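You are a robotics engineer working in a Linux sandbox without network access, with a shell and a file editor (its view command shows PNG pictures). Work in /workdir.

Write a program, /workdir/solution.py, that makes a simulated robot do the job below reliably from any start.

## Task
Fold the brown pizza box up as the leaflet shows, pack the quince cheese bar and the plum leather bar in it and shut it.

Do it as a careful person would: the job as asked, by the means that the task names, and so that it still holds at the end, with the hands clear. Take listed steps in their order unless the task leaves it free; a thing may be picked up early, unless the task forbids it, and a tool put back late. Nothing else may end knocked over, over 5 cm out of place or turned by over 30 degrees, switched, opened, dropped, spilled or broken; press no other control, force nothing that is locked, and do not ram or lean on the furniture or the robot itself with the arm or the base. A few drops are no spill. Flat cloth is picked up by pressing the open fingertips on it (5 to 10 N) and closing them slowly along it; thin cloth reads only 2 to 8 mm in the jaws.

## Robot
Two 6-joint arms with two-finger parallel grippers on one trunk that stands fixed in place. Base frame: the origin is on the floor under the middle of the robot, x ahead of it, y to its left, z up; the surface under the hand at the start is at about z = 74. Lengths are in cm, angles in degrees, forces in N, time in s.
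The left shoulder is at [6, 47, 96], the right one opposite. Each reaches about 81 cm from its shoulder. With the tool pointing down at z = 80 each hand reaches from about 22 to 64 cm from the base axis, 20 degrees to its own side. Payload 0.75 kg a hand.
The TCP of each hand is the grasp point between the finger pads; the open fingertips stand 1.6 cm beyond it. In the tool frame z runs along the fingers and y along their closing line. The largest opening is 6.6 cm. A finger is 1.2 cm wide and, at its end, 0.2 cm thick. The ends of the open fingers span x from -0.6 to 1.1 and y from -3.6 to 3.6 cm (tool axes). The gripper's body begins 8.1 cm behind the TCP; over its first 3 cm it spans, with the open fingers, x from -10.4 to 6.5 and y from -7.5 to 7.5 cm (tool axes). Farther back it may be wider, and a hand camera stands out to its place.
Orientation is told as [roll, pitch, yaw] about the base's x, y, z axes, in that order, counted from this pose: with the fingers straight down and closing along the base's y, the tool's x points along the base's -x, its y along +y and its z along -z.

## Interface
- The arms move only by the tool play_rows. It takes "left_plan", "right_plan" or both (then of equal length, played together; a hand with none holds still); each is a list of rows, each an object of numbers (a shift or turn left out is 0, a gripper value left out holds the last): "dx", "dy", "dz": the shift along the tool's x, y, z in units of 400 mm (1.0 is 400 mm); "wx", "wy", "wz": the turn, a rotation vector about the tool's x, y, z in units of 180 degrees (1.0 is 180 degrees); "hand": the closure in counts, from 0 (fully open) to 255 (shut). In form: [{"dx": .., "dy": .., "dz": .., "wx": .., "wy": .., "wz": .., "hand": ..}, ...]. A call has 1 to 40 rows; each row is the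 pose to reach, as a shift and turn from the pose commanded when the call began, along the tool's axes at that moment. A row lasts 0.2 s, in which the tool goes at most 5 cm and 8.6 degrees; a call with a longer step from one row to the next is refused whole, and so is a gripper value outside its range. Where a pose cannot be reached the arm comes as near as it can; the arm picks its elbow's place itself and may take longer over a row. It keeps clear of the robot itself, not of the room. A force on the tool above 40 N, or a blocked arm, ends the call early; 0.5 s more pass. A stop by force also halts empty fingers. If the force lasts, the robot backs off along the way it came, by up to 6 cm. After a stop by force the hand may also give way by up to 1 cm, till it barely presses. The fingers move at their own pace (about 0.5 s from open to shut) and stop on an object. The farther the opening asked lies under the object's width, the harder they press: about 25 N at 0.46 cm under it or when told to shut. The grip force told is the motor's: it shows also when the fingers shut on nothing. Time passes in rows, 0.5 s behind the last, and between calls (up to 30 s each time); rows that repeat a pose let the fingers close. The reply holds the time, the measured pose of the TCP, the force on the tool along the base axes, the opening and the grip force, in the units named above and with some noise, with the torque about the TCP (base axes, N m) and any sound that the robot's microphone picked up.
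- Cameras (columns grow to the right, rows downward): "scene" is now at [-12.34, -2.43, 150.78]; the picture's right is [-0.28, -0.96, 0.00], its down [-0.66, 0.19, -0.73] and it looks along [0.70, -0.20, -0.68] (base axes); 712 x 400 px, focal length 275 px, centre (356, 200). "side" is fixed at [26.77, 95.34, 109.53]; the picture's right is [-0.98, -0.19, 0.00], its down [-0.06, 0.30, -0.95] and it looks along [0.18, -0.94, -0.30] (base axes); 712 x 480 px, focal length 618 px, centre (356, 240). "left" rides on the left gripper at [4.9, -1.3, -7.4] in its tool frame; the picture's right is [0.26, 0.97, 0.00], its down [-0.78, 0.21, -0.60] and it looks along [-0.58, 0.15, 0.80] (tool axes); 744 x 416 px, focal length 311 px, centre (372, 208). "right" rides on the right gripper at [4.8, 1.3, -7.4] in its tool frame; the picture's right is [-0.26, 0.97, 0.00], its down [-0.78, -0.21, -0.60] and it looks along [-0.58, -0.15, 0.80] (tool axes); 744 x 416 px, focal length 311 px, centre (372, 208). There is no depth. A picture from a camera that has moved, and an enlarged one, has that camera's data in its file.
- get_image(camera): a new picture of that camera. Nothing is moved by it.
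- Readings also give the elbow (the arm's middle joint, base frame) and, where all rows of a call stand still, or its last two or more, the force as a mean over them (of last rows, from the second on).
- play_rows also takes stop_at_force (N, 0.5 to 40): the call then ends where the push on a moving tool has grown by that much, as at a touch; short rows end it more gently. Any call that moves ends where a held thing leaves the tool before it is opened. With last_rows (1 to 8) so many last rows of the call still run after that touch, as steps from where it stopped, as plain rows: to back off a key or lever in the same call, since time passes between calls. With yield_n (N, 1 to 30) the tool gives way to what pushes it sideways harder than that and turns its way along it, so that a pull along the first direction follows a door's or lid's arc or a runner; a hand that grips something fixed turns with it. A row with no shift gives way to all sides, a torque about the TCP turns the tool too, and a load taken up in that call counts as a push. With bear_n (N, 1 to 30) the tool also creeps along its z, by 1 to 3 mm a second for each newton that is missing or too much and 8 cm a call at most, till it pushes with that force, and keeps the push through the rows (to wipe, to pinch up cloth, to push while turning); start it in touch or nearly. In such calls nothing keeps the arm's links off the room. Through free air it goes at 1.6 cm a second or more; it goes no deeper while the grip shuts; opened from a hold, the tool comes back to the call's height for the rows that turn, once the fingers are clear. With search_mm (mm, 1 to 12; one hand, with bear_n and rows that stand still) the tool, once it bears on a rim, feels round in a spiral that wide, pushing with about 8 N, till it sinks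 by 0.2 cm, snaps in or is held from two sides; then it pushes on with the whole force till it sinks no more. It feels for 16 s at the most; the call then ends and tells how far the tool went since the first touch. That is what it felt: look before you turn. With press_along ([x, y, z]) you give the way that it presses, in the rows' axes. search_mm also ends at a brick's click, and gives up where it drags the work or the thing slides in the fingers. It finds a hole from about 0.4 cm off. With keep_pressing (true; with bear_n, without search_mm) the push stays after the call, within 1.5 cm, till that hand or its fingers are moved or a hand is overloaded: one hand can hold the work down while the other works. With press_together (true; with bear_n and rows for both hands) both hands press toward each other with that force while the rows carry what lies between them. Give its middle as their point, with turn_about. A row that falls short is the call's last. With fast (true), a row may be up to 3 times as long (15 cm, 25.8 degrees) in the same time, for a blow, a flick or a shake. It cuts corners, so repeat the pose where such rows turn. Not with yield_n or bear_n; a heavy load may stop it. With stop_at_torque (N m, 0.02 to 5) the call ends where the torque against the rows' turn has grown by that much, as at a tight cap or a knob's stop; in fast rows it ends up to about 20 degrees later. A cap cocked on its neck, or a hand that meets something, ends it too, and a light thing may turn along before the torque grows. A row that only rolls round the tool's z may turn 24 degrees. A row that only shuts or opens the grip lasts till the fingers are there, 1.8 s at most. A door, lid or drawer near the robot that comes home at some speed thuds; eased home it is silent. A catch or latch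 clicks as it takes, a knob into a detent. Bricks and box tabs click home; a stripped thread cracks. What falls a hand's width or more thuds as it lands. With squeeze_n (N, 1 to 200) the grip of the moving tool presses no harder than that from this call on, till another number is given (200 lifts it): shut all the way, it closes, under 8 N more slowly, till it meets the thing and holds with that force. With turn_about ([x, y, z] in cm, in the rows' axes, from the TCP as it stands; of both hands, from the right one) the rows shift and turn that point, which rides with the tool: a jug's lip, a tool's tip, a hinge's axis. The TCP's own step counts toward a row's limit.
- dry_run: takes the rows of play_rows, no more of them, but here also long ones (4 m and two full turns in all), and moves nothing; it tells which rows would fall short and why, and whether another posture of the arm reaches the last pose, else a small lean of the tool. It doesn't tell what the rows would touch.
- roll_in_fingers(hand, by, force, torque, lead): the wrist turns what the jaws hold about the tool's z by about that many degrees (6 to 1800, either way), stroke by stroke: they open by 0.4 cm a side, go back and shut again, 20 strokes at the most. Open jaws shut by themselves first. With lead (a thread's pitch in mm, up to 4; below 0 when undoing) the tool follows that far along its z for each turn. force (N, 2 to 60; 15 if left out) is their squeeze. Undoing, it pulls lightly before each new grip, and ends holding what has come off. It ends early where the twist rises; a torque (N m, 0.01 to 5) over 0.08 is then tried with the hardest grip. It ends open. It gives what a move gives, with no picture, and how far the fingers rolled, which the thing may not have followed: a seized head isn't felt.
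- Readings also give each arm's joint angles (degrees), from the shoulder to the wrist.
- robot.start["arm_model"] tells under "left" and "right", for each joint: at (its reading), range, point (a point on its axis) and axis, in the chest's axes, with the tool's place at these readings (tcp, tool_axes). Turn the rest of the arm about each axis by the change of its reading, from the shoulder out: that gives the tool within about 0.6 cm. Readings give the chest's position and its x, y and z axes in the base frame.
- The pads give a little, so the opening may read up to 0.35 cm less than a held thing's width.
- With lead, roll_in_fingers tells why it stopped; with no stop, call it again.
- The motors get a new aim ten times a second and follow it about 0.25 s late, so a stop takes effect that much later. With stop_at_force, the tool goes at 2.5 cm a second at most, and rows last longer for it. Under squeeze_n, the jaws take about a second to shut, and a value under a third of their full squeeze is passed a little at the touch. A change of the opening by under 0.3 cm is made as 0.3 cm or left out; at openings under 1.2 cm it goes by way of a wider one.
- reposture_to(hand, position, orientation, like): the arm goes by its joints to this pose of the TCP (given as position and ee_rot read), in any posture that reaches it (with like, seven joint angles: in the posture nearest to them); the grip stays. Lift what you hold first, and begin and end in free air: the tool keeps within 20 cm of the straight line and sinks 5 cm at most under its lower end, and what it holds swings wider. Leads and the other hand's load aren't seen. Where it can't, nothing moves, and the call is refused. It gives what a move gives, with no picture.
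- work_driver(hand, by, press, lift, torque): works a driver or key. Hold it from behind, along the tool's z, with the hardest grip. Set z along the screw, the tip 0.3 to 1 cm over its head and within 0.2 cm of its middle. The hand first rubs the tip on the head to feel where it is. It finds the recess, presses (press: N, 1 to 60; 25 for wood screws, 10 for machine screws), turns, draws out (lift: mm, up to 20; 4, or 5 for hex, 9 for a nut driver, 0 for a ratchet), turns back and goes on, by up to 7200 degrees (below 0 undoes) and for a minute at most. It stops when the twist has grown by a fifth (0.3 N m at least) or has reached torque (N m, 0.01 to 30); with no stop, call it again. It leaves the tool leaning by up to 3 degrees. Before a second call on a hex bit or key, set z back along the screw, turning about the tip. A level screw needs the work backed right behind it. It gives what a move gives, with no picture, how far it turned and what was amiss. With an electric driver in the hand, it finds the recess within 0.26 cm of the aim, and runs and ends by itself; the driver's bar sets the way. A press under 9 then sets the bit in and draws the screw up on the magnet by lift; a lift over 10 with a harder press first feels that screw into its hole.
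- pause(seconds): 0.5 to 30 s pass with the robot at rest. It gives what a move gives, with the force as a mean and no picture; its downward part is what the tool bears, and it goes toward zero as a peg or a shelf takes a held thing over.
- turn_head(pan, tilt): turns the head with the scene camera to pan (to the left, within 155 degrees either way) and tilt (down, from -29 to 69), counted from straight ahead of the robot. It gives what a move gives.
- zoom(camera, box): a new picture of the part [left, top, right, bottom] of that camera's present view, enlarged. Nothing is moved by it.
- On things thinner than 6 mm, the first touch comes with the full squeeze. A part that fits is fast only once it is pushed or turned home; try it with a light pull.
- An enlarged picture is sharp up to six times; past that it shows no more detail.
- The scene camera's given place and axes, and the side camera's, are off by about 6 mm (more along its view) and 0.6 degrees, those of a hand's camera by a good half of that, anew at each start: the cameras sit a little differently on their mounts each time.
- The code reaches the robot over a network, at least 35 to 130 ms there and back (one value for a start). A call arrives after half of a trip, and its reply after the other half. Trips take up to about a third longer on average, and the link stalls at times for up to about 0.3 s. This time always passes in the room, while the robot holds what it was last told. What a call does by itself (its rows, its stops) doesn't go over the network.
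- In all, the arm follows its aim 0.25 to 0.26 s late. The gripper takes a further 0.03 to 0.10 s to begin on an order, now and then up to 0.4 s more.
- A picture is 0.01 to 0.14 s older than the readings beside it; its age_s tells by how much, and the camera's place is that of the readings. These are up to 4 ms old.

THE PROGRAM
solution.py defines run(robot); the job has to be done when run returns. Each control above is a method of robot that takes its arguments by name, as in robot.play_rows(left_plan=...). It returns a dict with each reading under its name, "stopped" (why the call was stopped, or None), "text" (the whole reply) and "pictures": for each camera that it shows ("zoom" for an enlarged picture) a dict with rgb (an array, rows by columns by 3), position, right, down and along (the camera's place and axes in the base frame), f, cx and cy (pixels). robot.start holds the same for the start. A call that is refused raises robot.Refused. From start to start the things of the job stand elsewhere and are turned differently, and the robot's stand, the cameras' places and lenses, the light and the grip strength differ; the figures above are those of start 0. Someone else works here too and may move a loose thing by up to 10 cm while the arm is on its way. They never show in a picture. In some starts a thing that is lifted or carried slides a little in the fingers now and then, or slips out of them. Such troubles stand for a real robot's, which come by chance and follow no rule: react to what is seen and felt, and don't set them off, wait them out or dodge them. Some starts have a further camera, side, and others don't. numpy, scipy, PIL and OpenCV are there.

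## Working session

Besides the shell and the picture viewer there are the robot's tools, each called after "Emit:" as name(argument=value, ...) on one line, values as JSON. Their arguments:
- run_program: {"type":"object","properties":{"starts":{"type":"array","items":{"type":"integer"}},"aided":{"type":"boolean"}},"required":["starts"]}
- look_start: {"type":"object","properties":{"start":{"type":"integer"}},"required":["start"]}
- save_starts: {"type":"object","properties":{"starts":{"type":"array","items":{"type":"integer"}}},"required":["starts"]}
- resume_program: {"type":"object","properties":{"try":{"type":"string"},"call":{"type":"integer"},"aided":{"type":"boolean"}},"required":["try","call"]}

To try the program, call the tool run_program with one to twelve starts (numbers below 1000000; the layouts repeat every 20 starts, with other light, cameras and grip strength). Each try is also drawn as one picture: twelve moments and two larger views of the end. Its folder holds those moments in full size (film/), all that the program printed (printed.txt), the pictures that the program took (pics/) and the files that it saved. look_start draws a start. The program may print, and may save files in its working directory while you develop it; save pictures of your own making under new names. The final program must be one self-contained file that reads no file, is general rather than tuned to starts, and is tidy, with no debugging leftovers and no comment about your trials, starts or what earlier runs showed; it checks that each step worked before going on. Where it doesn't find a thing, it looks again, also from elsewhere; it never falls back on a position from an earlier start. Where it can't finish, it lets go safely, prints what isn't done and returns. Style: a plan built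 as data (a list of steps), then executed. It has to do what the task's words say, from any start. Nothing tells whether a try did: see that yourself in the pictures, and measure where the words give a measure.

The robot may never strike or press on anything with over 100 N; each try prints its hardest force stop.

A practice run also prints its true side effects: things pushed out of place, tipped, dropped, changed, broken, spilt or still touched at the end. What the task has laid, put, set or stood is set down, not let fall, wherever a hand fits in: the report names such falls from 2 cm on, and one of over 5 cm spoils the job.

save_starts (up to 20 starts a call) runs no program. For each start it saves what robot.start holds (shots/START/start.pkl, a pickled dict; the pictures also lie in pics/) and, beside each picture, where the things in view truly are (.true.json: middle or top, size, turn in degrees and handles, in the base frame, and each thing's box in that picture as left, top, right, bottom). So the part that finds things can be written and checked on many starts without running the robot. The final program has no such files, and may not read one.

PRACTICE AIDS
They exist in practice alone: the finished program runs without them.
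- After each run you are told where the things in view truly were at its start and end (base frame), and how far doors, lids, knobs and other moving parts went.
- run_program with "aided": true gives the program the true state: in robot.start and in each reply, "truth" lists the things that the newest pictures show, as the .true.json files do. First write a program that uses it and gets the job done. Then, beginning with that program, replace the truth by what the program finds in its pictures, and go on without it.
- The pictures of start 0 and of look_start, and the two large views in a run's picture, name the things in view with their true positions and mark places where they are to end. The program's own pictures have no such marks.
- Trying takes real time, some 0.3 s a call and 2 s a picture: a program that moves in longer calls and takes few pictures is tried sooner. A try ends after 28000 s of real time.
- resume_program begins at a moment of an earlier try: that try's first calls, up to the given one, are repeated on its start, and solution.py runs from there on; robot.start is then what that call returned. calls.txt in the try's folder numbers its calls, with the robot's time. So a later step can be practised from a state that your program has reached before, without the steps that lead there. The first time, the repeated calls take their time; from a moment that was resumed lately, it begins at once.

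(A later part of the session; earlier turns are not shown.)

```bash
cd /workdir; sed -n 1,400p dev/job.py
```

```text
# ---------------------------------------------------------------- moves on the card
WALL, TOP, INNER, EAR_WIDE = 5.82, 0.67, 5.56, 5.3
SIDE_AT, END_AT, EAR_AT = 8.15, 8.65, 8.32
JAWS = 2 * HALF_OPEN
TAPER, BACK = 0.088, 0.418
GUARD, GUARD_HIGH = 17.8, 83.0
BODY = np.array([(-10.8, 0, -12.6), (6.1, 0, -9.6), (1.1, 7.5, -9.7), (1.1, -7.5, -9.7), (-3.4, 7.5, -12.6), (-3.4, -7.5, -12.6)])
OPEN, SHUT = 0.0, 255.0
OVER_BAR, OVER_WALL = 3.4, 8.2
# front wall, wall top, inner wall, fingertip's place on the inner wall, tilt, other fingertip's gap, push forward and down
ROLL = np.array([(0, 0, 14, 4.3, 48, 9, 0, 0), (20, 8, 27, 4.0, 48, 9, 0, 0), (50, 9, 26, 3.2, 48, 4, 0, 0), (75, 8, 22, 2.2, 44, 3, 0, 0),
                 (90, 10, 22, 1.6, 38, 2, 0, 0), (91, 35, 24, 1.3, 34, 1.5, 1, 1), (91, 62, 24, 1.0, 30, 1.2, 1, 2), (90, 84, 22, 0.8, 26, 1, 0, 4),
                 (90, 90, 22, 0.8, 22, 0.6, 0, 5), (90, 88, 35, 1.9, 18, 0.2, 0, 2), (90, 88, 48, 3.2, 12, 0, 0, 2), (90, 88, 60, 4.4, 6, 0, 0, 2)])
PARK = {"left": (vec(30, 38, 96), lean(-20, 0)), "right": (vec(30, -38, 96), lean(20, 0))}


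def closure(width):
    return float(np.clip(255 * (1 - width / JAWS), 0, 255))


def tool(along, closing):
    """Tool axes from the way the fingers point and the line on which they close."""
    z = unit(along)
    y = unit(closing - z * (closing @ z))
    return np.stack([np.cross(y, z), y, z], 1)


def stroke_shape(length, start, goal, anchor, steepest):
    """Rows of (tilt, width, angle) for jaws that fold a flap while one fingertip stays inside its crease."""
    def corner(angle):
        return vec(-length * cosd(angle) - 0.15 * sind(angle) - anchor, length * sind(angle) - 0.15 * cosd(angle) - 0.15)

    height, tilt, rows = max(corner(start)[1], 0.0), 0.0, []
    for angle in np.arange(start, goal + 1.9, 2.0):
        edge = corner(angle)
        if angle - tilt < 45:
            tilt = max(0.0, np.degrees(np.arctan2(edge[1], -edge[0]) - np.arcsin(height / np.linalg.norm(edge))))
            if tilt > steepest:
                break
        else:
            tilt = min(tilt + 1.2, steepest - 10) if tilt < steepest - 10 else tilt
        out, up = vec(-cosd(tilt), sind(tilt)), vec(sind(tilt), cosd(tilt))
        normal = vec(-sind(angle), -cosd(angle))
        by_edge = edge @ out - TAPER * (edge @ up)
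        by_tip = (0.15 - vec(anchor, 0.15) @ normal) / max(out @ normal, 1e-3)
        rows.append((tilt, by_edge if angle - tilt < 85 else by_tip, angle))
    return np.array(rows)


def hull_of(way):
    """The outermost points of the gripper's body all along a way."""
    return np.concatenate([tip + BODY @ axes.T for tip, axes, *_ in way])


def bearing(force, lever=np.zeros(3)):
    """The push of a fingertip that bears down, at a lever from the middle of the jaws."""
    return np.r_[-Z * force, np.cross(lever, -Z * force) / 100]


def stroke_stages(crease, inward, slant, length, start, goal, anchor, steepest):
    """One fingertip pins the card inside a crease while the jaws tilt and close, so that the other brings the flap over."""
    axis, upright = np.cross(Z, inward), tool(rot(inward, slant) @ -Z, inward)
    pin = crease + inward * anchor + Z * (CARD + 0.5 * abs(sind(slant)))
    shape = stroke_shape(length, start, goal, anchor, steepest)

    def pose(tilt, width, grip, up=0.0):
        lever = rot(axis, tilt) @ inward * width / 2
        return pin - lever + Z * up, rot(axis, tilt) @ upright, grip, bearing(0 if up else 8, lever)

    first, bite = -2.3 if start < 5 else 0.0, closure(shape[0, 1] - 0.6)
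    fold = [pose(t, shape[0, 1], bite) for t in np.arange(first, 0, 0.5)]
    fold += [pose(t, w, closure(w - 0.6 * min(1, (goal - a) / 30))) for t, w, a in shape]
    leave = [pose(shape[-1, 0], w, closure(w)) for w in np.linspace(shape[-1, 1], JAWS, 6)[1:]]
    leave += [pose(shape[-1, 0], JAWS, OPEN, 0.6), pose(shape[-1, 0] - 10, JAWS, OPEN, 7.0)]
    return ([pose(first, JAWS, OPEN, 0.7)], [pose(first, JAWS, OPEN, 0.3), pose(first, JAWS, OPEN, 0.05), pose(first, JAWS, OPEN)],
            [pose(first, shape[0, 1], bite)] * 4, fold + fold[-1:] * 2, leave)


def prise_stages(crease, inward, slant, tilt, goal=58):
    """Jaws take an ear by its edges, the inner fingertip in the slit beside it, and turn it up with its side."""
    axis, upright, low = np.cross(Z, inward), tool(rot(inward, slant) @ -Z, inward), Z * 0.5 * abs(sind(slant))
    bite = closure(EAR_WIDE - 0.7)

    def landing(high, grip, force=0.0):
        return crease - inward * 2.85 + low + Z * high, rot(axis, tilt) @ upright, grip, bearing(force)

    def turned(angle, grip, force, up=0.0):
        swing = rot(axis, angle)
        middle = crease + Z * CARD / 2 + swing @ (low - inward * (3.5 if grip == OPEN else 2.95) + Z * (up - CARD / 2))
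        return middle, swing @ upright, grip, bearing(force, swing @ inward * min(2.6, angle / 4))

    return ([landing(1.0, OPEN)], [landing(0.4, OPEN), landing(0.15, OPEN), landing(0.15, OPEN, 7)], [landing(0.15, bite, 7)] * 6,
            [turned(a, bite, 8) for a in np.r_[0, 1, 2:goal + 1:2.0, goal]],
            [turned(a, bite, 4) for a in np.arange(goal, 23, -4.0)] + [turned(24, OPEN, 0)] * 3
            + [turned(24, OPEN, 0, up) for up in (0.3, 0.6, 1.0, 2.0, 4.0)])


def edge_of(inward, angle):
    """Where the outer corner of a wall's top edge is, seen from the table under its crease."""
    return Z * CARD / 2 + (WALL * sind(angle) - CARD / 2 * cosd(angle)) * Z - (WALL * cosd(angle) + CARD / 2 * sind(angle)) * inward


def cam_pose(crease, inward, slant, angle, force=0.0, up=0.0):
    """Shut fingers, tilting inward, whose back bears on the top edge of a wall."""
    swing, deep = rot(np.cross(Z, inward), np.interp(angle, (58, 130), (0, 40))), np.interp(angle, (60, 115), (3.0, 2.0))
    axes = swing @ tool(rot(inward, slant) @ -Z, inward)
    lever = swing @ inward * (0.17 + BACK * deep) - axes[:, 2] * deep
    push = force * rot(np.cross(Z, inward), np.interp(angle, (95, 140), (0, 75))) @ inward
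    return crease + edge_of(inward, angle) - lever + Z * up, axes, SHUT, np.r_[push, np.cross(lever, push) / 100]


def clamp_stages(corner, along, inward):
    """Jaws lay a folded ear flat against its side: one fingertip pushes it round, the other backs the side from outside."""
    axes = tool(along * 0.4 - Z, inward)

    def pose(far, inner, outer, up=0.0):
        return corner + along * far + inward * (inner - outer) / 2 + Z * up, axes, closure(inner + outer)

    shut = [pose(2.9, 3.0, 0.6), pose(3.0, 2.4, 0.4), pose(3.1, 1.6, 0.3), pose(3.2, 0.9, 0.2), pose(3.2, 0.45, 0.15)]
    return ([pose(-3.0, 3.2, 1.2, 3.0)], [pose(-3.0, 3.2, 1.2), pose(2.7, 3.2, 1.2), pose(2.7, 3.2, 1.2)],
            shut + [shut[-1][:2] + (SHUT,)] * 4, [pose(3.0, inner, 0.2) for inner in (0.9, 1.6, 2.4, 3.2, 3.2)] + [pose(0.0, 3.2, 0.2), pose(-1.5, 3.2, 0.2), pose(-1.5, 3.2, 0.2, 3.0)])


def twist_stages(crease, axis, flat, start):
    """Jaws pinch a standing ear from above and turn it about its crease."""
    def pose(angle, grip, up=0.0):
        out = rot(axis, angle) @ flat
        return crease + out * 3.7 + Z * up, tool(-Z, np.cross(axis, out)), grip

    ajar = closure(2.5)
    return ([pose(start, OPEN, 3)], [pose(start, OPEN)] + [pose(start, SHUT)] * 4,
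            [pose(a, SHUT) for a in np.r_[start:150:5, 150, 150]],
            [pose(a, SHUT) for a in range(150, 89, -7)] + [pose(90, ajar)] * 3 + [pose(90, ajar, 3.5)])


def carry_stages(source, target, tilt, cant, clear):
    """Jaws take a bar by its long sides and set it down elsewhere; places are (x, y, yaw, height of what it lies on)."""
    def pose(place, high, grip):
        return vec(place[0], place[1], TABLE + high), rot(Z, place[2]) @ rot(X, cant) @ lean(0, tilt), grip

    low, ajar, far = 0.35 + 0.5 * sind(tilt) + 2.3 * abs(sind(cant)), closure(BAR_WIDE + 0.9), np.linalg.norm((target - source)[:2])
    before = source + np.r_[(target - source)[:2], wrap(target[2] - source[2]), 0] * max(0, 1 - 18 / max(far, 1))
    level = OVER_BAR if far > 18 else clear
    return ([pose(source, 10, OPEN), pose(source, max(clear, 5), OPEN)], [pose(source, source[3] + low, OPEN)] + [pose(source, source[3] + low, SHUT)] * 6,
            [pose(source, level, SHUT), pose(before, level, SHUT)], [pose(before, clear, SHUT), pose(target, clear, SHUT)],
            [pose(target, target[3] + low - 0.15, SHUT)] * 2, [pose(target, target[3] + low - 0.15, ajar)] * 3 + [pose(target, 10, ajar)])


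# ---------------------------------------------------------------- the job
# Where the box has to lie (x, y, yaw) for the arms to reach each fold, and how far off it may be.
STATIONS = {"far side": (vec(32.5, 2, 4), vec(2.6, 3, 4)), "far side, over": (vec(33, 2, 4), vec(1.8, 3, 4)),
            "near side": (vec(38.2, -3, 8), vec(2.2, 2.5, 4)), "near side, over": (vec(38, -3, 7), vec(2.5, 3, 5)),
            "ears": (vec(35, 0, 0), vec(1.8, 3, 3.5)), "walls": (vec(35, 0, 0), vec(3, 4, 4.5)),
            "near wing": (vec(38, -14.5, -4), vec(2, 2.5, 4)), "lid": (vec(35.5, -12, 6.5), vec(2, 3, 3.5))}
WORK_AREA = np.array([(15, -29), (52.5, -29), (52.5, 60), (15, 60)])
OTHER = {"left": "right", "right": "left"}
SEATS = {QUINCE: -2.2, PLUM: 3.2}


class Job:
    """What is known of the box and the bars, and the moves that fold and pack them."""

    def __init__(self, robot):
        self.hands = Hands(robot)
        self.pose, self.angles, self.bars = None, dict.fromkeys(PANELS, 0.0), {}
        self.scene, self.scene_error, self.table, self.room = None, np.zeros(6), None, None
        self.unsure, self.goes = set(), Counter()
        self.calibrated = self.locked = self.raised = False

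    def at(self, u, v, z=0.0):
        origin, axes = frame(self.pose)
        return origin + axes @ vec(u, v, z)

    def way(self, u, v, z=0.0):
        return rot(Z, self.pose[2]) @ vec(u, v, z)

    def expect(self, angles):
        """Notes the angles at which a move should leave some panels; the next look measures them anew."""
        self.angles.update(angles)
        self.unsure.update(angles)

    def earlier(self, what):
        """How often this was tried before."""
        self.goes[what] += 1
        return self.goes[what] - 1

    # ------------------------------------------------------------ getting about
    def ease(self, name, stages):
        """How far the arm stays from its joints' limits, a straight wrist, the robot's body and what stands on the table."""
        way = [pose for stage in stages for pose in stage]
        joints = [self.hands.arms[name].inverse(tip - axes @ TIP, axes) for tip, axes, *_ in way]
        if any(q is None for q in joints) or np.abs(np.diff(joints, axis=0)).max(initial=0) > 120:
            return -99
        body = hull_of(way)
        ahead = (body[:, 0] + 0.4 * np.maximum(0, body[:, 2] - GUARD_HIGH)).min() - GUARD
        own = min(10 * ahead, *(min(margin(q), q[4] + 0.01 * (180 - abs(q[5]))) for q in joints))
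        return own - 60 if own < 4 else min(own, 5 * on_map(self.room, body - 0.2 * (body[:, 2:] - TABLE) * X).min())

    def either(self, name, stages):
        """The stages with the hand one way round or the other, whichever is easier."""
        turned = [[(tip, axes @ rot(Z, 180), *rest) for tip, axes, *rest in stage] for stage in stages]
        return max(stages, turned, key=lambda s: self.ease(name, s))

    def travel(self, clear=9.0, **goals):
        """Takes hands up, across and down to poses (tip, axes, closure)."""
        h, top = self.hands, TABLE + clear
        low = {name: h.straight(name, [(h.goal(name)[0] * (1, 1, 0) + Z * top, None, None)])
               for name in goals if h.goal(name)[0][2] < top - 0.5}
        if low:
            h.play(low)
        for name in goals:
            if h.arms[name].lost:
                h.reposture(name, *h.goal(name))
        h.swing(**{name: (tip + Z * max(0, top - tip[2]), axes, grip) for name, (tip, axes, grip, *_) in goals.items()})
        low = {name: h.straight(name, [goal], pace=2.5) for name, goal in goals.items() if goal[0][2] < top}
        if low:
            h.play(low)

    def approach(self, name, stages, within=0.08):
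        """Takes a hand to the first of the stages, the easier way round, and gives the others."""
        above, *rest = self.either(name, stages)
        self.travel(**{name: above[0]})
        self.hands.settle(name, within=within)
        note(self, name)
        return rest

    def park(self, *names):
        away = [name for name in names or PARK if np.linalg.norm(self.hands.goal(name)[0] - PARK[name][0]) > 1]
        if away:
            self.travel(**{name: PARK[name] + (OPEN,) for name in away})

    def back_off(self):
        """After a mishap: opens the jaws where they are and draws the hands out along their fingers."""
        h = self.hands
        for name in h.arms:
            tip, axes = h.tip(name)
            ajar = closure(h.opening(name) + 1.5)
            if tip[2] < TABLE + 15:
                with suppress(Failed, h.robot.Refused):
                    h.move(name, *[(tip, axes, ajar)] * 3, (tip - axes[:, 2] * 4 + Z, axes, ajar), pace=1.0)

    # ------------------------------------------------------------ looking
    def zoom(self, points, border):
        """An enlarged picture from the head that holds these points."""
        around = (points[:, None] + border * np.array([X, -X, Y, -Y])).reshape(-1, 3)
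        pixels, size = project(self.scene, around), vec(*self.scene["rgb"].shape[1::-1])
        half = size * min(0.5, (np.ptp(pixels, axis=0) / size).max() / 2)
        middle = np.clip((pixels.min(0) + pixels.max(0)) / 2, half, size - half)
        reply = self.hands.call("zoom", camera="scene", box=np.r_[middle - half, middle + half].astype(int).tolist())
        return shifted(reply["pictures"]["zoom"], self.scene_error)

    def zoom_on_box(self):
        return self.zoom(np.concatenate(panel_outlines(self.pose, self.angles)), 4)

    def find_box(self):
        h = self.hands
        for name in PARK:
            h.reposture(name, *PARK[name])
        for pan, tilt in ((8, 56), (8, 45), (35, 50), (-20, 50)):
            h.call("turn_head", pan=pan, tilt=tilt)
            self.scene = h.picture("scene")
            pose, score = search_blank(self.scene)
            if score > 0.4:
                break
        else:
            raise Failed("no flat box is in sight")
        self.pose = pose
        self.pose = pose + fit_outline(self.zoom_on_box(), pose, {}, [0.6] * 6, (3, 3, 5), (25, 15, 8, 4, 4))[0][6:]
        self.find_bars(self.scene)

    def find_bars(self, view=None):
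        """Finds both bars and maps the table around them."""
        view = view or shifted(self.hands.picture("scene"), self.scene_error)
        for name in BAR_HUES:
            place, score = search_bar(view, name, vec(45, -10), 36, 0.4)
            self.bars[name] = place if score > 0.25 else None
        known = [oblong(place, BAR_LONG + 1, BAR_WIDE + 1) for place in self.bars.values() if place is not None]
        self.table, self.room = map_table(view, known + panel_outlines(self.pose, self.angles))

    def viewpoints(self, name, count):
        """Poses from which a hand's camera sees much of the blank, with the joints set as differently as the work will set them."""
        arm, chance, poses = self.hands.arms[name], np.random.default_rng(self.earlier("viewpoints")), []
        rim = rim_points(placements(self.pose, {}), silhouette(self.scene, placements(self.pose, {}))[0])
        for k in range(8000):
            tip = vec(chance.uniform(24, 50), chance.uniform(-20, 20) + self.pose[1] / 2 - 6 * arm.side, TABLE + chance.uniform(6, 11))
            axes = lean(arm.side * chance.uniform(30, 100), chance.uniform(0, 45), chance.uniform(-100, 100))
            view, body = mounted(arm.mount, tip - axes @ TIP, axes), hull_of([(tip, axes)])
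            seen = in_view(view, rim, 30) & (np.linalg.norm(rim - view["position"], axis=1) < 32)
            if seen.mean() > 0.4 - k / 40000 and body[:, 0].min() > 22 and body[:, 2].min() > TABLE + 5:
                if self.ease(name, [[(tip, axes)]]) > 16 and on_map(self.room, tip[None])[0] > 8:
                    poses.append((tip, axes, OPEN))
            if len(poses) == count:
                return sorted(poses, key=lambda pose: arm.motors_at(*pose[:2])[5])
        raise Failed(f"the {name} hand cannot look at the box")

    def calibrate(self):
        """Measures the arms' joint errors and the cameras' places against the flat blank."""
        h, sights, mounts = self.hands, [], {}
        for name, arm in h.arms.items():
            pictures = []
            for pose in self.viewpoints(name, 10):
                h.swing(**{name: pose})
                view = h.picture(name)
                pictures.append(view)
                x, info, count = fit_outline(view, self.pose, {}, (2, 2, 2, 5, 5, 5), [1e-3] * 3, (60, 60, 40, 40, 25, 15, 8, 5, 4, 4))
                spread = np.linalg.inv(info[:6, :6]) + np.diag([0.05] * 3 + [0.1] * 3) ** 2
                note_sight(self, name, x, count, spread)
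                if count > 60:
                    sights.append((name, h.motors(name), shifted(view, x), np.linalg.cholesky(np.linalg.inv(spread)).T))
            mounts[name] = fit_mount(arm.mount, pictures)
            self.park(name)
        self.pose, misses = fit_arms(h.arms, sights, mounts, self.pose)
        note_fit(self, sights, mounts, misses)
        self.scene_error = np.zeros(6)
        self.scene_error, _, count = fit_outline(self.zoom_on_box(), self.pose, {}, [0.8] * 6, [1e-3] * 3, (25, 15, 8, 4, 4))
        self.scene_error = self.scene_error[:6]
        self.calibrated = True
        self.find_bars()

    # ------------------------------------------------------------ holding and shifting the box
    def pad(self, name, u, v, pose=None):
        """The pose of open fingers that rest on the flat card."""
        pose = self.pose if pose is None else pose
        origin, axes = frame(pose)
        return origin + axes @ vec(u, v, CARD + 0.25), lean(pose[2] + 90 * self.hands.arms[name].side, 30)

    def hold(self, force, **pads):
        h = self.hands
        self.travel(**{name: (tip + Z * 1.2, axes, OPEN) for name, (tip, axes) in pads.items()})
        h.settle(*pads, within=0.15, rounds=2)
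        h.play({name: h.straight(name, [(tip, axes, OPEN), (tip, axes, OPEN, bearing(force))], pace=0.5)
                for name, (tip, axes) in pads.items()})

    def steady(self, name, force=12.0):
        """Holds the blank down at that hand's end."""
        self.hold(force, **{name: self.pad(name, 0, 18 if name == "left" else -16)})

    def lift(self, *names):
        h = self.hands
        h.play({name: h.straight(name, [(h.tip(name)[0] + Z * up, None, None) for up in (0.3, 3.0)]) for name in names})

    def drag(self, target):
        """Slides the blank under both hands' fingertips."""
        h, start, force = self.hands, self.pose, 6.0
        target = start + (target - start) * min(1.0, 40 / (abs(target[2] - start[2]) + 1e-6))
        choices = {"left": [(0, 18), (4, 18), (0, 12), (4, 12), (4, 25), (-4, 12), (8, 12)],
                   "right": [(0, -12), (4, -12), (0, -17), (4, -17), (0, -6), (4, -6), (-4, -12), (-4, -17), (8, -6)]}

        def ease(name, spot):
            pads = [self.pad(name, *spot, pose) for pose in (start, target)]
            return min(15, self.ease(name, [pads, [(tip + Z * 9, axes) for tip, axes in pads]]))

        spots = {name: max(spots, key=lambda spot: ease(name, spot)) for name, spots in choices.items()}
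        ways = {name: [self.pad(name, *spot)] for name, spot in spots.items()}
        self.hold(force, **{name: way[0] for name, way in ways.items()})
        n = int(max(np.linalg.norm((target - start)[:2]), abs(target[2] - start[2]) / 3) / 0.7) + 1
        for t in np.arange(1, n + 1) / n:
            for name, way in ways.items():
                tip, axes = self.pad(name, *spots[name], start + (target - start) * t)
                way.append((tip, axes, OPEN, bearing(force) + np.r_[unit(tip - way[-1][0]) * force * 0.5, 0, 0, 0]))
        self.pose = target
        h.play({name: h.straight(name, way[1:] + way[-1:]) for name, way in ways.items()})
        show(h, "dragged", "left", "right")
        self.lift(*spots)

    def on_front(self, width=0.0, lean_out=0.0, force=0.0, pitch=0.0, up=0.0):
        """The right hand's pose astride the rolled front wall, with the box pitched about its front edge."""
        swing, flip = rot(self.way(1, 0), pitch), np.sign(self.hands.goal("right")[1][:, 1] @ self.way(0, 1))
        tip = self.at(0, -END_AT, up) + swing @ self.way(0, 0.33, 2.2)
        return tip, swing @ rot(self.way(1, 0), lean_out) @ tool(-Z, self.way(0, flip)), closure(width), bearing(force)

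    def take_front(self):
        h, tip = self.hands, self.at(0, 0.33 - END_AT, 2.2)
        down, = self.approach("right", [[(tip + Z * up, tool(-Z, self.way(0, 1)), closure(3.5))] for up in (6, 0)], 0.15)
        h.move("right", *down, *[self.on_front()] * 4, pace=2, squeeze_n=200)
        show(h, "taken", "right")
        if not 0.6 < h.opening("right") < 1.3:
            raise Failed("the front wall is not between the fingers")

    def leave_front(self, up=7.0):
        self.hands.move("right", *[self.on_front(3.0)] * 3, self.on_front(3.0, up=up))

    def shift(self, target):
        """Takes the box by its front wall and slides it."""
        self.take_front()
        start, way = self.pose, []
        n = int(max(np.linalg.norm((target - start)[:2]), abs(target[2] - start[2]) / 2.5) / 1.2) + 2
        for t in np.arange(n + 1) / n:
            self.pose = start + (target - start) * t
            way.append(self.on_front(pitch=3, up=0.5))
        self.hands.move("right", *way, *[self.on_front(force=3)] * 2, spin=2.5)
        self.leave_front()

    def bring(self, station):
        """Moves the box to a station unless it lies there."""
        target, leeway = STATIONS[station]
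        for _ in range(4):
            if (np.abs(self.pose - target) < leeway).all():
```

```bash
cd /workdir; sed -n 401,810p dev/job.py
```

```text
                return
            (self.shift if self.locked else self.drag)(target)
            self.park()
            self.look()
        raise Failed("the box does not follow the hands")

    # ------------------------------------------------------------ the sides and their ears
    def stroke(self, name, stages, squeeze):
        h = self.hands
        press, bite, fold, leave = self.approach(name, stages)
        h.move(name, *press, pace=0.3)
        h.move(name, *bite, squeeze_n=squeeze)
        show(h, "bite", name)
        h.move(name, *fold, spin=3)
        show(h, "fold", name)
        h.move(name, *leave)

    def prise(self, name, crease, inward, slant):
        h = self.hands
        for tilt in (-2.5, -3.5, -1.5):
            press, bite, fold, leave = self.approach(name, prise_stages(crease, inward, slant, tilt))
            h.move(name, *press, pace=0.3)
            h.move(name, *bite, squeeze_n=20)
            show(h, "bite", name)
            if abs(h.opening(name) - EAR_WIDE + 0.13) < 0.2:
                h.move(name, *fold, spin=3)
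                show(h, "fold", name)
                h.move(name, *leave)
                return
            h.move(name, press[1], press[1], press[0])

    def crush(self, name, crease, inward, slant, start, goal):
        """Takes a side so far over that it springs back to upright."""
        h, flip = self.hands, np.eye(3)

        def pose(angle, force=0.0, up=0.0):
            tip, axes, *rest = cam_pose(crease, inward, slant, angle, force, up)
            return tip, axes @ flip, *rest

        def reached():
            tip, axes = h.tip(name)
            normal = unit(axes[:, 1] * np.sign(axes[:, 1] @ inward) + BACK * axes[:, 2])
            return min(range(100, 175), key=lambda a: abs((crease + edge_of(inward, a) - tip) @ normal - 0.16))

        over = [pose(start - 11)] + [pose(a, (a - start) / 12) for a in np.arange(start, 138, 4.0)]
        over, = self.approach(name, [[pose(start - 11, 0, 4)], over], 0.3)
        flip = pose(start - 11)[1].T @ over[0][1]
        h.move(name, *over, pace=1.0)
        for force in range(9, 34, 3):
            if reached() >= goal or np.linalg.norm(h.reply[name + "_ft_force"]) > 32:
                break
            h.move(name, *[pose(min(goal + 1, reached() + 4), force)] * 2)
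        show(h, f"crushed {force} a{reached()}", name)
        h.move(name, *[pose(a, (a - 85) / 20) for a in range(reached(), 84, -6)], pose(80), pose(80, 0, 4))

    def fold_side(self, sign):
        """One go at a side: the first lifts it off the table, the next ones bend it further and further over."""
        part, name = SIDES[sign] + "side", "left" if sign > 0 else "right"
        self.bring(part if self.angles[part] < 73 else part + ", over")
        start, inward = self.angles[part], self.way(-sign, 0)
        if start < 12:
            self.expect({part: 25})
            self.prise(name, self.at(sign * SIDE_AT, sign * 10.6), inward, 14 if sign > 0 else 20)
        elif start < 73:
            anchor = min(JAWS - (WALL * cosd(start) + (0.15 - TAPER * WALL) * sind(start)) - 0.65, 5.2)
            goal, steepest = (152, 43) if anchor > 3 else (140, 52)
            self.expect({part: min(1.6 * start, 78)})
            self.stroke(name, stroke_stages(self.at(sign * SIDE_AT, sign * 6.3), inward, 6 if sign > 0 else 20, WALL, start, goal, anchor, steepest),
                        12 if start < 45 else 25)
        else:
            self.expect({part: 86, **{SIDES[sign] + ear: -15 for ear in ENDS.values()}})
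            self.steady(OTHER[name])
            self.crush(name, self.at(sign * SIDE_AT, sign * 4), inward, 10 if sign > 0 else 15, start, 151 + 3 * self.earlier(part))
            self.lift(OTHER[name])

    def fold_ears(self, end):
        """One go at both ears of an end: the first turns them in, the next lays them flat against their sides."""
        h, name = self.hands, "left" if end > 0 else "right"
        self.bring("ears")
        self.steady(OTHER[name])
        for sign in (-1, 1):
            part = SIDES[sign] + ENDS[end]
            start = self.angles[part]
            if start < 55:
                self.expect({part: 77})
                pinch, fold, leave = self.approach(name, twist_stages(self.at(sign * SIDE_AT, end * EAR_AT, 4.3), Z * sign * end, self.way(0, end), start), 0.2)
                h.move(name, *pinch, pace=2, squeeze_n=25)
                h.move(name, *fold)
                show(h, "twisted", name)
                h.move(name, *leave, spin=7.5)
            elif start < EAR_DONE:
                self.expect({part: 93})
                push, shut, leave = self.approach(name, clamp_stages(self.at(sign * SIDE_AT, end * EAR_AT, 3.8), self.way(0, -end), self.way(-sign, 0)), 0.15)
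                h.move(name, *push, pace=1.0, squeeze_n=15)
                h.move(name, *shut)
                show(h, "clamped", name)
                h.move(name, *leave, pace=1.2)
        self.lift(OTHER[name])

    # ------------------------------------------------------------ the front wall
    def lift_inner_wall(self):
        """Bends the inner wall's end off the table, so that a fingertip gets under it later."""
        self.bring("walls")
        self.expect({"inner wall": 14})
        self.stroke("right", stroke_stages(self.at(0, -END_AT - WALL - TOP), self.way(0, 1), 0, INNER, 0, 60, 0.25, 45), 10)

    def roll_way(self):
        """Jaws that roll the front wall over: one fingertip pushes the inner wall round, the other backs the front wall."""
        upright = tool(-Z, self.way(0, 1))

        def pose(tip, tilt, width, push=(0, 0)):
            axes = rot(self.way(1, 0), tilt) @ upright
            lever, force = axes[:, 1] * width / 2, self.way(0, *push)
            return self.at(0, tip[0] - END_AT, tip[1] + CARD / 2) - lever, axes, closure(width), np.r_[force, np.cross(lever, force) / 100]

        def heading(angle):
            return vec(-cosd(angle), sind(angle))

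        way = [pose(vec(-13.5, 0.3), 48, 0), pose(vec(-11.2, 0.4), 48, 0)]
        for t in np.arange(0.2, len(ROLL) - 0.99, 0.2):
            wall, top, inner, along, tilt, gap, forward, down = (np.interp(t, np.arange(len(ROLL)), column) for column in ROLL.T)
            slope = wall + top + inner
            tip = WALL * heading(wall) + TOP * heading(wall + top) + along * heading(slope) + CARD / 2 * heading(slope - 90)
            span = (tip[0] + CARD / 2 + gap) / cosd(tilt)
            way.append(pose(tip, tilt, np.clip(span, 0, JAWS * np.clip(t - 2, 0, 1)), (forward, -down)))
        return way[:1], way[1:42], way[42:]

    def seat_tabs(self):
        """Pinches the rolled wall flat and rocks the jaws, so that the inner finger drags the tabs down into their slots."""
        h, name, clicks = self.hands, "right", self.hands.clicks
        for force in (8, 14, 20, 14, 20):
            h.move(name, *[self.on_front(width, 6) for width in (2.4, 1.8, 1.2, 0, 0, 0)], pace=0.5)
            show(h, "pinched", name)
            for lean_out in (0, -5, -10):
                h.move(name, *[self.on_front(0, lean_out, force)] * 2, spin=2)
                show(h, f"rock {lean_out}", name)
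                if h.clicks - clicks >= 2:
                    self.locked = True
                    h.move(name, self.on_front(0, 0, 4), spin=2)
                    return
            h.move(name, self.on_front(0, 0), spin=3)

    def fold_front(self):
        h = self.hands
        self.bring("walls")
        self.expect({"front wall": 90, "wall top": 80, "inner wall": 101})
        self.hold(15, left=self.pad("left", 0, 2))
        rise, tuck = self.approach("right", self.roll_way(), 0.15)
        h.move("right", *rise, pace=1.2, spin=3, squeeze_n=200)
        show(h, "risen", "right")
        self.lift("left")
        self.park("left")
        h.move("right", *tuck, pace=1.2, spin=3)
        show(h, "tucked", "right")
        self.seat_tabs()
        self.leave_front()

    # ------------------------------------------------------------ the back wall and the lid's rim
    def raise_back(self):
        """Lifts the lid by its flap till the back wall stands, and lays it back, where it stays a little off the table."""
        h = self.hands

        def pose(slope, back=0.0, width=0.0):
            along = self.way(0, cosd(max(slope, 35)), sind(max(slope, 35)))
            tip = self.at(0, END_AT + 22.1 * cosd(slope), 22.1 * sind(slope) + CARD / 2) + along * (2.3 + back)
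            return tip, tool(-along, np.cross(self.way(1, 0), along)), closure(width)

        self.bring("walls")
        self.take_front()
        h.move("right", *[self.on_front(pitch=max(0.0, 12 - 0.55 * self.angles["back wall"]))] * 2, spin=4)
        self.expect({"back wall": 10, "lid": 0, "lid flap": 8})
        take, up, down, leave = self.approach("left", [
            [pose(13, 8, JAWS)], [pose(13, 0, JAWS)] + [pose(13)] * 5, [pose(slope) for slope in range(16, 95, 4)],
            [pose(slope) for slope in range(90, 1, -4)], [pose(14)] + [pose(14, 0, 4)] * 4 + [pose(14, 7, 4)]], 0.3)
        h.move("left", *take, squeeze_n=8)
        show(h, "on flap", "left")
        h.move("right", self.on_front(), self.on_front(force=8), spin=4)
        if not 0.15 < h.opening("left") < 0.6:
            raise Failed("the flap is not between the fingers")
        h.move("left", *up, pace=2)
        show(h, "back up", "left")
        self.raised = h.opening("left") > 0.15
        h.move("left", *down, pace=2)
        h.move("left", *leave)
        self.leave_front()

    def fold_rim(self, sign):
        """Folds a wing (sign 1 or -1) or the flap (0): a finger goes under it, the other hand holds the lid, the finger goes round."""
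        h, part = self.hands, SIDES[sign] + "lid wing" if sign else "lid flap"
        self.bring("near wing" if sign < 0 else "lid")
        crease, out = (self.at(7.7 * sign, 26.4, CARD / 2), self.way(sign, 0)) if sign else (self.at(0, 30.65, CARD / 2), self.way(0, 1))
        axes = lean(self.pose[2] - 90, 45, -90 * sign if sign else 180)

        def pose(angle, force=0.0, back=0.0, up=0.0, width=0.0):
            lever, radius = self.way(0, 1, -1) * width * 0.354, np.interp(angle, (10, 60), (4.3 if sign else 3.4, 3.6))
            push = force * (Z * cosd(angle + 9) - out * sind(angle + 9))
            tip = crease + radius * (out * cosd(angle) + Z * sind(angle)) + self.way(0, back, up)
            return tip - lever, axes, closure(width), np.r_[push, np.cross(lever, push) / 100]

        wide, goal = JAWS * abs(sign), min(172, (167 if sign else 138) + 5 * self.earlier(part))
        self.take_front()
        h.move("right", self.on_front(pitch=max(0.0, (14 - self.angles["back wall"]) * 0.55)), spin=2)
        self.expect({part: 92 if sign else 74})
        self.travel(clear=12, left=pose(7, back=6, up=0.3, width=wide))
        h.settle("left", within=0.15, rounds=2)
        h.move("left", pose(7, width=wide), pace=1.5, squeeze_n=8)
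        show(h, "under", "left")
        h.move("right", self.on_front(), spin=2)
        self.leave_front()
        pin = [(self.at(-1.3 * sign, END_AT + 13 * cosd(slope), 0.5 + 13 * sind(slope)), lean(self.pose[2] + 90, 28), closure(5))
               for slope in (25, 12, 0)]
        self.travel(clear=12, right=pin[0])
        h.move("right", *pin[1:], pin[2] + (bearing(18),), pace=0.8)
        h.move("left", *[pose(a, 2.5, width=wide) for a in range(10, 81, 7)],
               *[pose(a, 3.0, width=wide * max(0, (104 - a) / 24)) for a in range(80, 129, 6)])
        show(h, "at 128", "left", "right")
        h.settle("left", within=0.4, rounds=2)
        h.move("left", *[pose(a, 3.0 + max(0, a - 150) / 6) for a in np.r_[128:goal:6, goal, goal]])
        h.settle("left", within=0.5, rounds=2)
        show(h, "over", "left")
        h.arms["left"].trim = np.zeros(6)
        h.move("left", *[pose(a, (a - 60) / 30) for a in np.r_[goal:59:-12]], pose(60, 0, 5, 2), pose(60, 0, 7, 8))
        h.move("right", *pin[::-1], pace=1.5)

    # ------------------------------------------------------------ the bars
    def bar(self, name):
        if self.bars[name] is None:
            raise Failed(f"the {name} is not in sight")
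        return self.bars[name]

    def carry_way(self, source, target, clear):
        """The easiest of the ways in which the right hand can take a bar from one place to another, and its ease."""
        on_card, best = drawn(panel_outlines(self.pose, self.angles)), (None, -999)
        for cant, tilt, a, b in product((0, 12, -12) if clear < WALL else (0,), (0, 12, 24, 36), (0, 180), (0, 180)):
            ends = [np.r_[place[:2], place[2] + turned, CARD * on_map(on_card, place[None])[0]] for place, turned in ((source, a), (target, b))]
            way = self.either("right", carry_stages(*ends, tilt, cant, clear))
            best = max(best, (way, self.ease("right", way)), key=lambda choice: choice[1])
            if best[1] > (8 if cant else 15):
                break
        return best

    def carry(self, name, target, clear):
        h = self.hands
        self.unsure.add("bars")
        for _ in range(4):
            (above, take, *legs, leave), _ = self.carry_way(self.bar(name), target, clear)
            tip, axes = h.goal("right")
            if np.linalg.norm(above[1][0] - tip) < 1.2 and np.linalg.norm(rotvec(axes.T @ above[1][1])) < 12:
                break
            self.travel(right=above[1])
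            h.settle("right", within=0.15)
            place, score = search_bar(h.picture("right"), name, self.bar(name), 11, 0.2)
            note_bar(self, name, place, score)
            if score < 0.4:
                raise Failed(f"the {name} is not where it was")
            self.bars[name] = place
        h.move("right", above[1], *take, pace=1.2, squeeze_n=6)
        for leg, pace in zip(legs, (2.5, 2.0, 1.0)):
            show(h, "carry", "right")
            if abs(h.opening("right") - BAR_WIDE) > 0.4:
                raise Failed(f"the {name} is not between the fingers")
            h.move("right", *leg, pace=pace)
        show(h, "put", "right")
        h.move("right", *leave, pace=1.5)

    def room_needed(self):
        """How far each cell of the map is from where the box will lie or slide."""
        poses = [self.pose + (STATIONS["walls"][0] - self.pose) * t for t in np.linspace(0, 1, 9)]
        swept = drawn([outline for pose in poses for outline in panel_outlines(pose, self.angles)])
        return np.minimum(distance_to(swept) - 3, distance_to(drawn([WORK_AREA])))

    def in_the_way(self):
        free = self.room_needed()
        return [name for name in BAR_HUES if free[drawn([oblong(self.bar(name), BAR_LONG, BAR_WIDE)])].min() <= 0]

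    def within_reach(self, place):
        return self.carry_way(place, STATIONS["lid"][0], OVER_WALL)[1] > 6

    def set_aside(self, name):
        """Moves a bar to the nearest free place on the table from which it can be packed."""
        source, others = self.bar(name), [oblong(self.bar(other), BAR_LONG, BAR_WIDE) for other in BAR_HUES if other != name]
        free = (self.room_needed() > 0.5) & (distance_to(~self.table) > 2.5) & (distance_to(drawn(others)) > 3) & (self.room > 5)
        places = [vec(*place) for place in product(range(30, 64, 2), range(-45, -8), (0, 90))]
        places = [place for place in places if on_map(free, np.r_[oblong(place, BAR_LONG, BAR_WIDE), oblong(place, 3, BAR_WIDE)]).all()]
        for place in sorted(places, key=lambda place: np.linalg.norm(place[:2] - source[:2]) + 0.3 * np.linalg.norm(place[:2] - (35, -35)))[:120:3]:
            if self.carry_way(place, place, OVER_BAR)[1] > 15 and self.within_reach(place) and self.carry_way(source, place, OVER_BAR)[1] > 5:
                return self.carry(name, place, OVER_BAR)
        raise Failed(f"there is no free place for the {name}")

    def clear_away(self):
        self.set_aside(max(self.in_the_way(), key=lambda name: self.bar(name)[0]))

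    def pack(self, name):
        self.bring("lid")
        if self.within_reach(self.bar(name)):
            self.carry(name, np.r_[self.at(0, SEATS[name])[:2], self.pose[2]], OVER_WALL)
        else:
            self.set_aside(name)

    def packed(self, name):
        origin, axes = frame(self.pose)
        return (np.abs((oblong(self.bar(name), BAR_LONG, BAR_WIDE) - origin[:2]) @ axes[:2, :2]) < (7.6, 7.6)).all()

    # ------------------------------------------------------------ the lid
    def on_lid(self, wall, lid, far):
        """The left fingertips' pose against the lid's outer face, far from its crease."""
        tip = self.at(0, END_AT, CARD / 2) + WALL * self.heading(wall) + far * self.heading(wall + lid) + 0.5 * self.heading(wall + lid - 90)
        return tip, lean(self.pose[2] - 90, 45, 180), SHUT

    def on_flap(self, lid, flap, back=0.0):
        """The right fingertips' pose against the flap's outer face."""
        tip = self.at(0, END_AT, CARD / 2 + WALL) + 16.17 * self.heading(90 + lid) + 2.8 * self.heading(90 + lid + flap)
        return tip + 0.3 * self.heading(lid + flap) + self.way(0, -back, back / 3), lean(self.pose[2] + 90, 50), SHUT

    def heading(self, angle):
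        return self.way(0, cosd(angle), sind(angle))

    def shut_lid(self):
        """One hand pushes the lid over while the other tucks its flap in behind the front wall."""
        h = self.hands
        self.bring("lid")
        self.take_front()
        h.move("right", self.on_front(force=6))
        self.expect({"back wall": 90, "lid": 64})
        tip, axes, _ = self.on_lid(3, 0, 14)
        self.travel(clear=13, left=(tip + self.way(0, 6), axes, SHUT))
        h.move("left", *[self.on_lid(wall, 0, 14) for wall in range(3, 90, 4)], *[self.on_lid(90, lid, 14) for lid in range(0, 13, 4)], pace=1.5)
        show(h, "up", "left")
        self.leave_front(4.6)
        h.move("right", (self.at(0, -16, 9), lean(self.pose[2] + 90, 30), SHUT))
        self.travel(right=self.on_flap(64, 70, 5))
        h.move("left", *[self.on_lid(90, lid, 14 - lid / 30) for lid in range(16, 65, 4)], pace=1.5)
        show(h, "low", "left", "right")
        self.look()
        self.expect({"back wall": 90, "lid": 90, "lid flap": 90})
        h.play({"left": h.straight("left", [self.on_lid(90, 64, 11.9)]), "right": h.straight("right", [self.on_flap(64, 70, 2)])})
        h.settle("left", "right", within=0.15, rounds=2)
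        h.move("right", *[self.on_flap(64, flap) for flap in range(70, 105, 8)], pace=1.0)
        show(h, "pushed", "left", "right")
        lids = range(66, 79, 2)
        h.play({"left": h.straight("left", [self.on_lid(90, lid, 11.9) for lid in lids]),
                "right": h.straight("right", [self.on_flap(lid, 102) for lid in lids])})
        show(h, "in", "left", "right")
        h.move("right", self.on_flap(78, 102, 6), pace=1.0)
        h.move("left", *[self.on_lid(90, lid, 11.9) for lid in (80, 82, 84, 86, 88, 89, 89, 89)])
        show(h, "shut", "left")
        h.move("left", *[self.on_lid(90, lid, 11.9) for lid in (87, 84, 80, 60)], pace=1.0)


# ---------------------------------------------------------------- the plan
Step = namedtuple("Step", "what act done goes")
SIDE_DONE, EAR_DONE = 83, 87


def folded(least, *parts):
    return lambda job: all(job.angles[part] >= least for part in parts)


CLEAR = Step("move the bars out of the way", Job.clear_away, lambda job: not job.in_the_way(), 6)
PLAN = [
    Step("find the flat box", Job.find_box, lambda job: job.room is not None, 2),
    Step("measure the arms against it", Job.calibrate, lambda job: job.calibrated, 3),
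    CLEAR,
    Step("fold the far side up", lambda job: job.fold_side(1), folded(SIDE_DONE, "far side"), 10),
    Step("fold the near side up", lambda job: job.fold_side(-1), folded(SIDE_DONE, "near side"), 10),
    Step("turn the back ears in", lambda job: job.fold_ears(1), folded(EAR_DONE, "far back ear", "near back ear"), 4),
    Step("lift the end of the inner wall", Job.lift_inner_wall, folded(9, "inner wall"), 4),
    Step("turn the front ears in", lambda job: job.fold_ears(-1), folded(EAR_DONE, "far front ear", "near front ear"), 4),
    Step("roll the front wall over the ears and lock its tabs", Job.fold_front, lambda job: job.locked, 1),
    Step("fold the back wall up", Job.raise_back, lambda job: job.raised, 3),
    Step("fold the near wing", lambda job: job.fold_rim(-1), folded(86, "near lid wing"), 3),
    Step("fold the far wing", lambda job: job.fold_rim(1), folded(86, "far lid wing"), 3),
    Step("fold the flap", lambda job: job.fold_rim(0), folded(55, "lid flap"), 3),
    Step("pack the " + QUINCE, lambda job: job.pack(QUINCE), lambda job: job.packed(QUINCE), 5),
    Step("pack the " + PLUM, lambda job: job.pack(PLUM), lambda job: job.packed(PLUM), 5),
    Step("shut the lid", Job.shut_lid, folded(85, "back wall", "lid"), 1),
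]


def carry_out(job, step):
    """Repeats a step, with a look after each go, till it is seen to be done; tells whether it is."""
    for go in range(step.goes + 1):
        try:
            if job.calibrated and (go or job.unsure):
                job.park()
                job.look()
            if step.done(job):
                return True
            if go < step.goes:
                mark(job, step)
                step.act(job)
        except (Failed, job.hands.robot.Refused) as trouble:
            print(f"Could not {step.what} at this go: {trouble}")
            job.back_off()
    return False


def run(robot):
    job = Job(robot)
    for k, step in enumerate(PLAN):
        if not carry_out(job, step):
            print("Not done: " + "; ".join(later.what for later in PLAN[k:] if later is not CLEAR))
            return
    print("The box is folded, packed and shut.")
```

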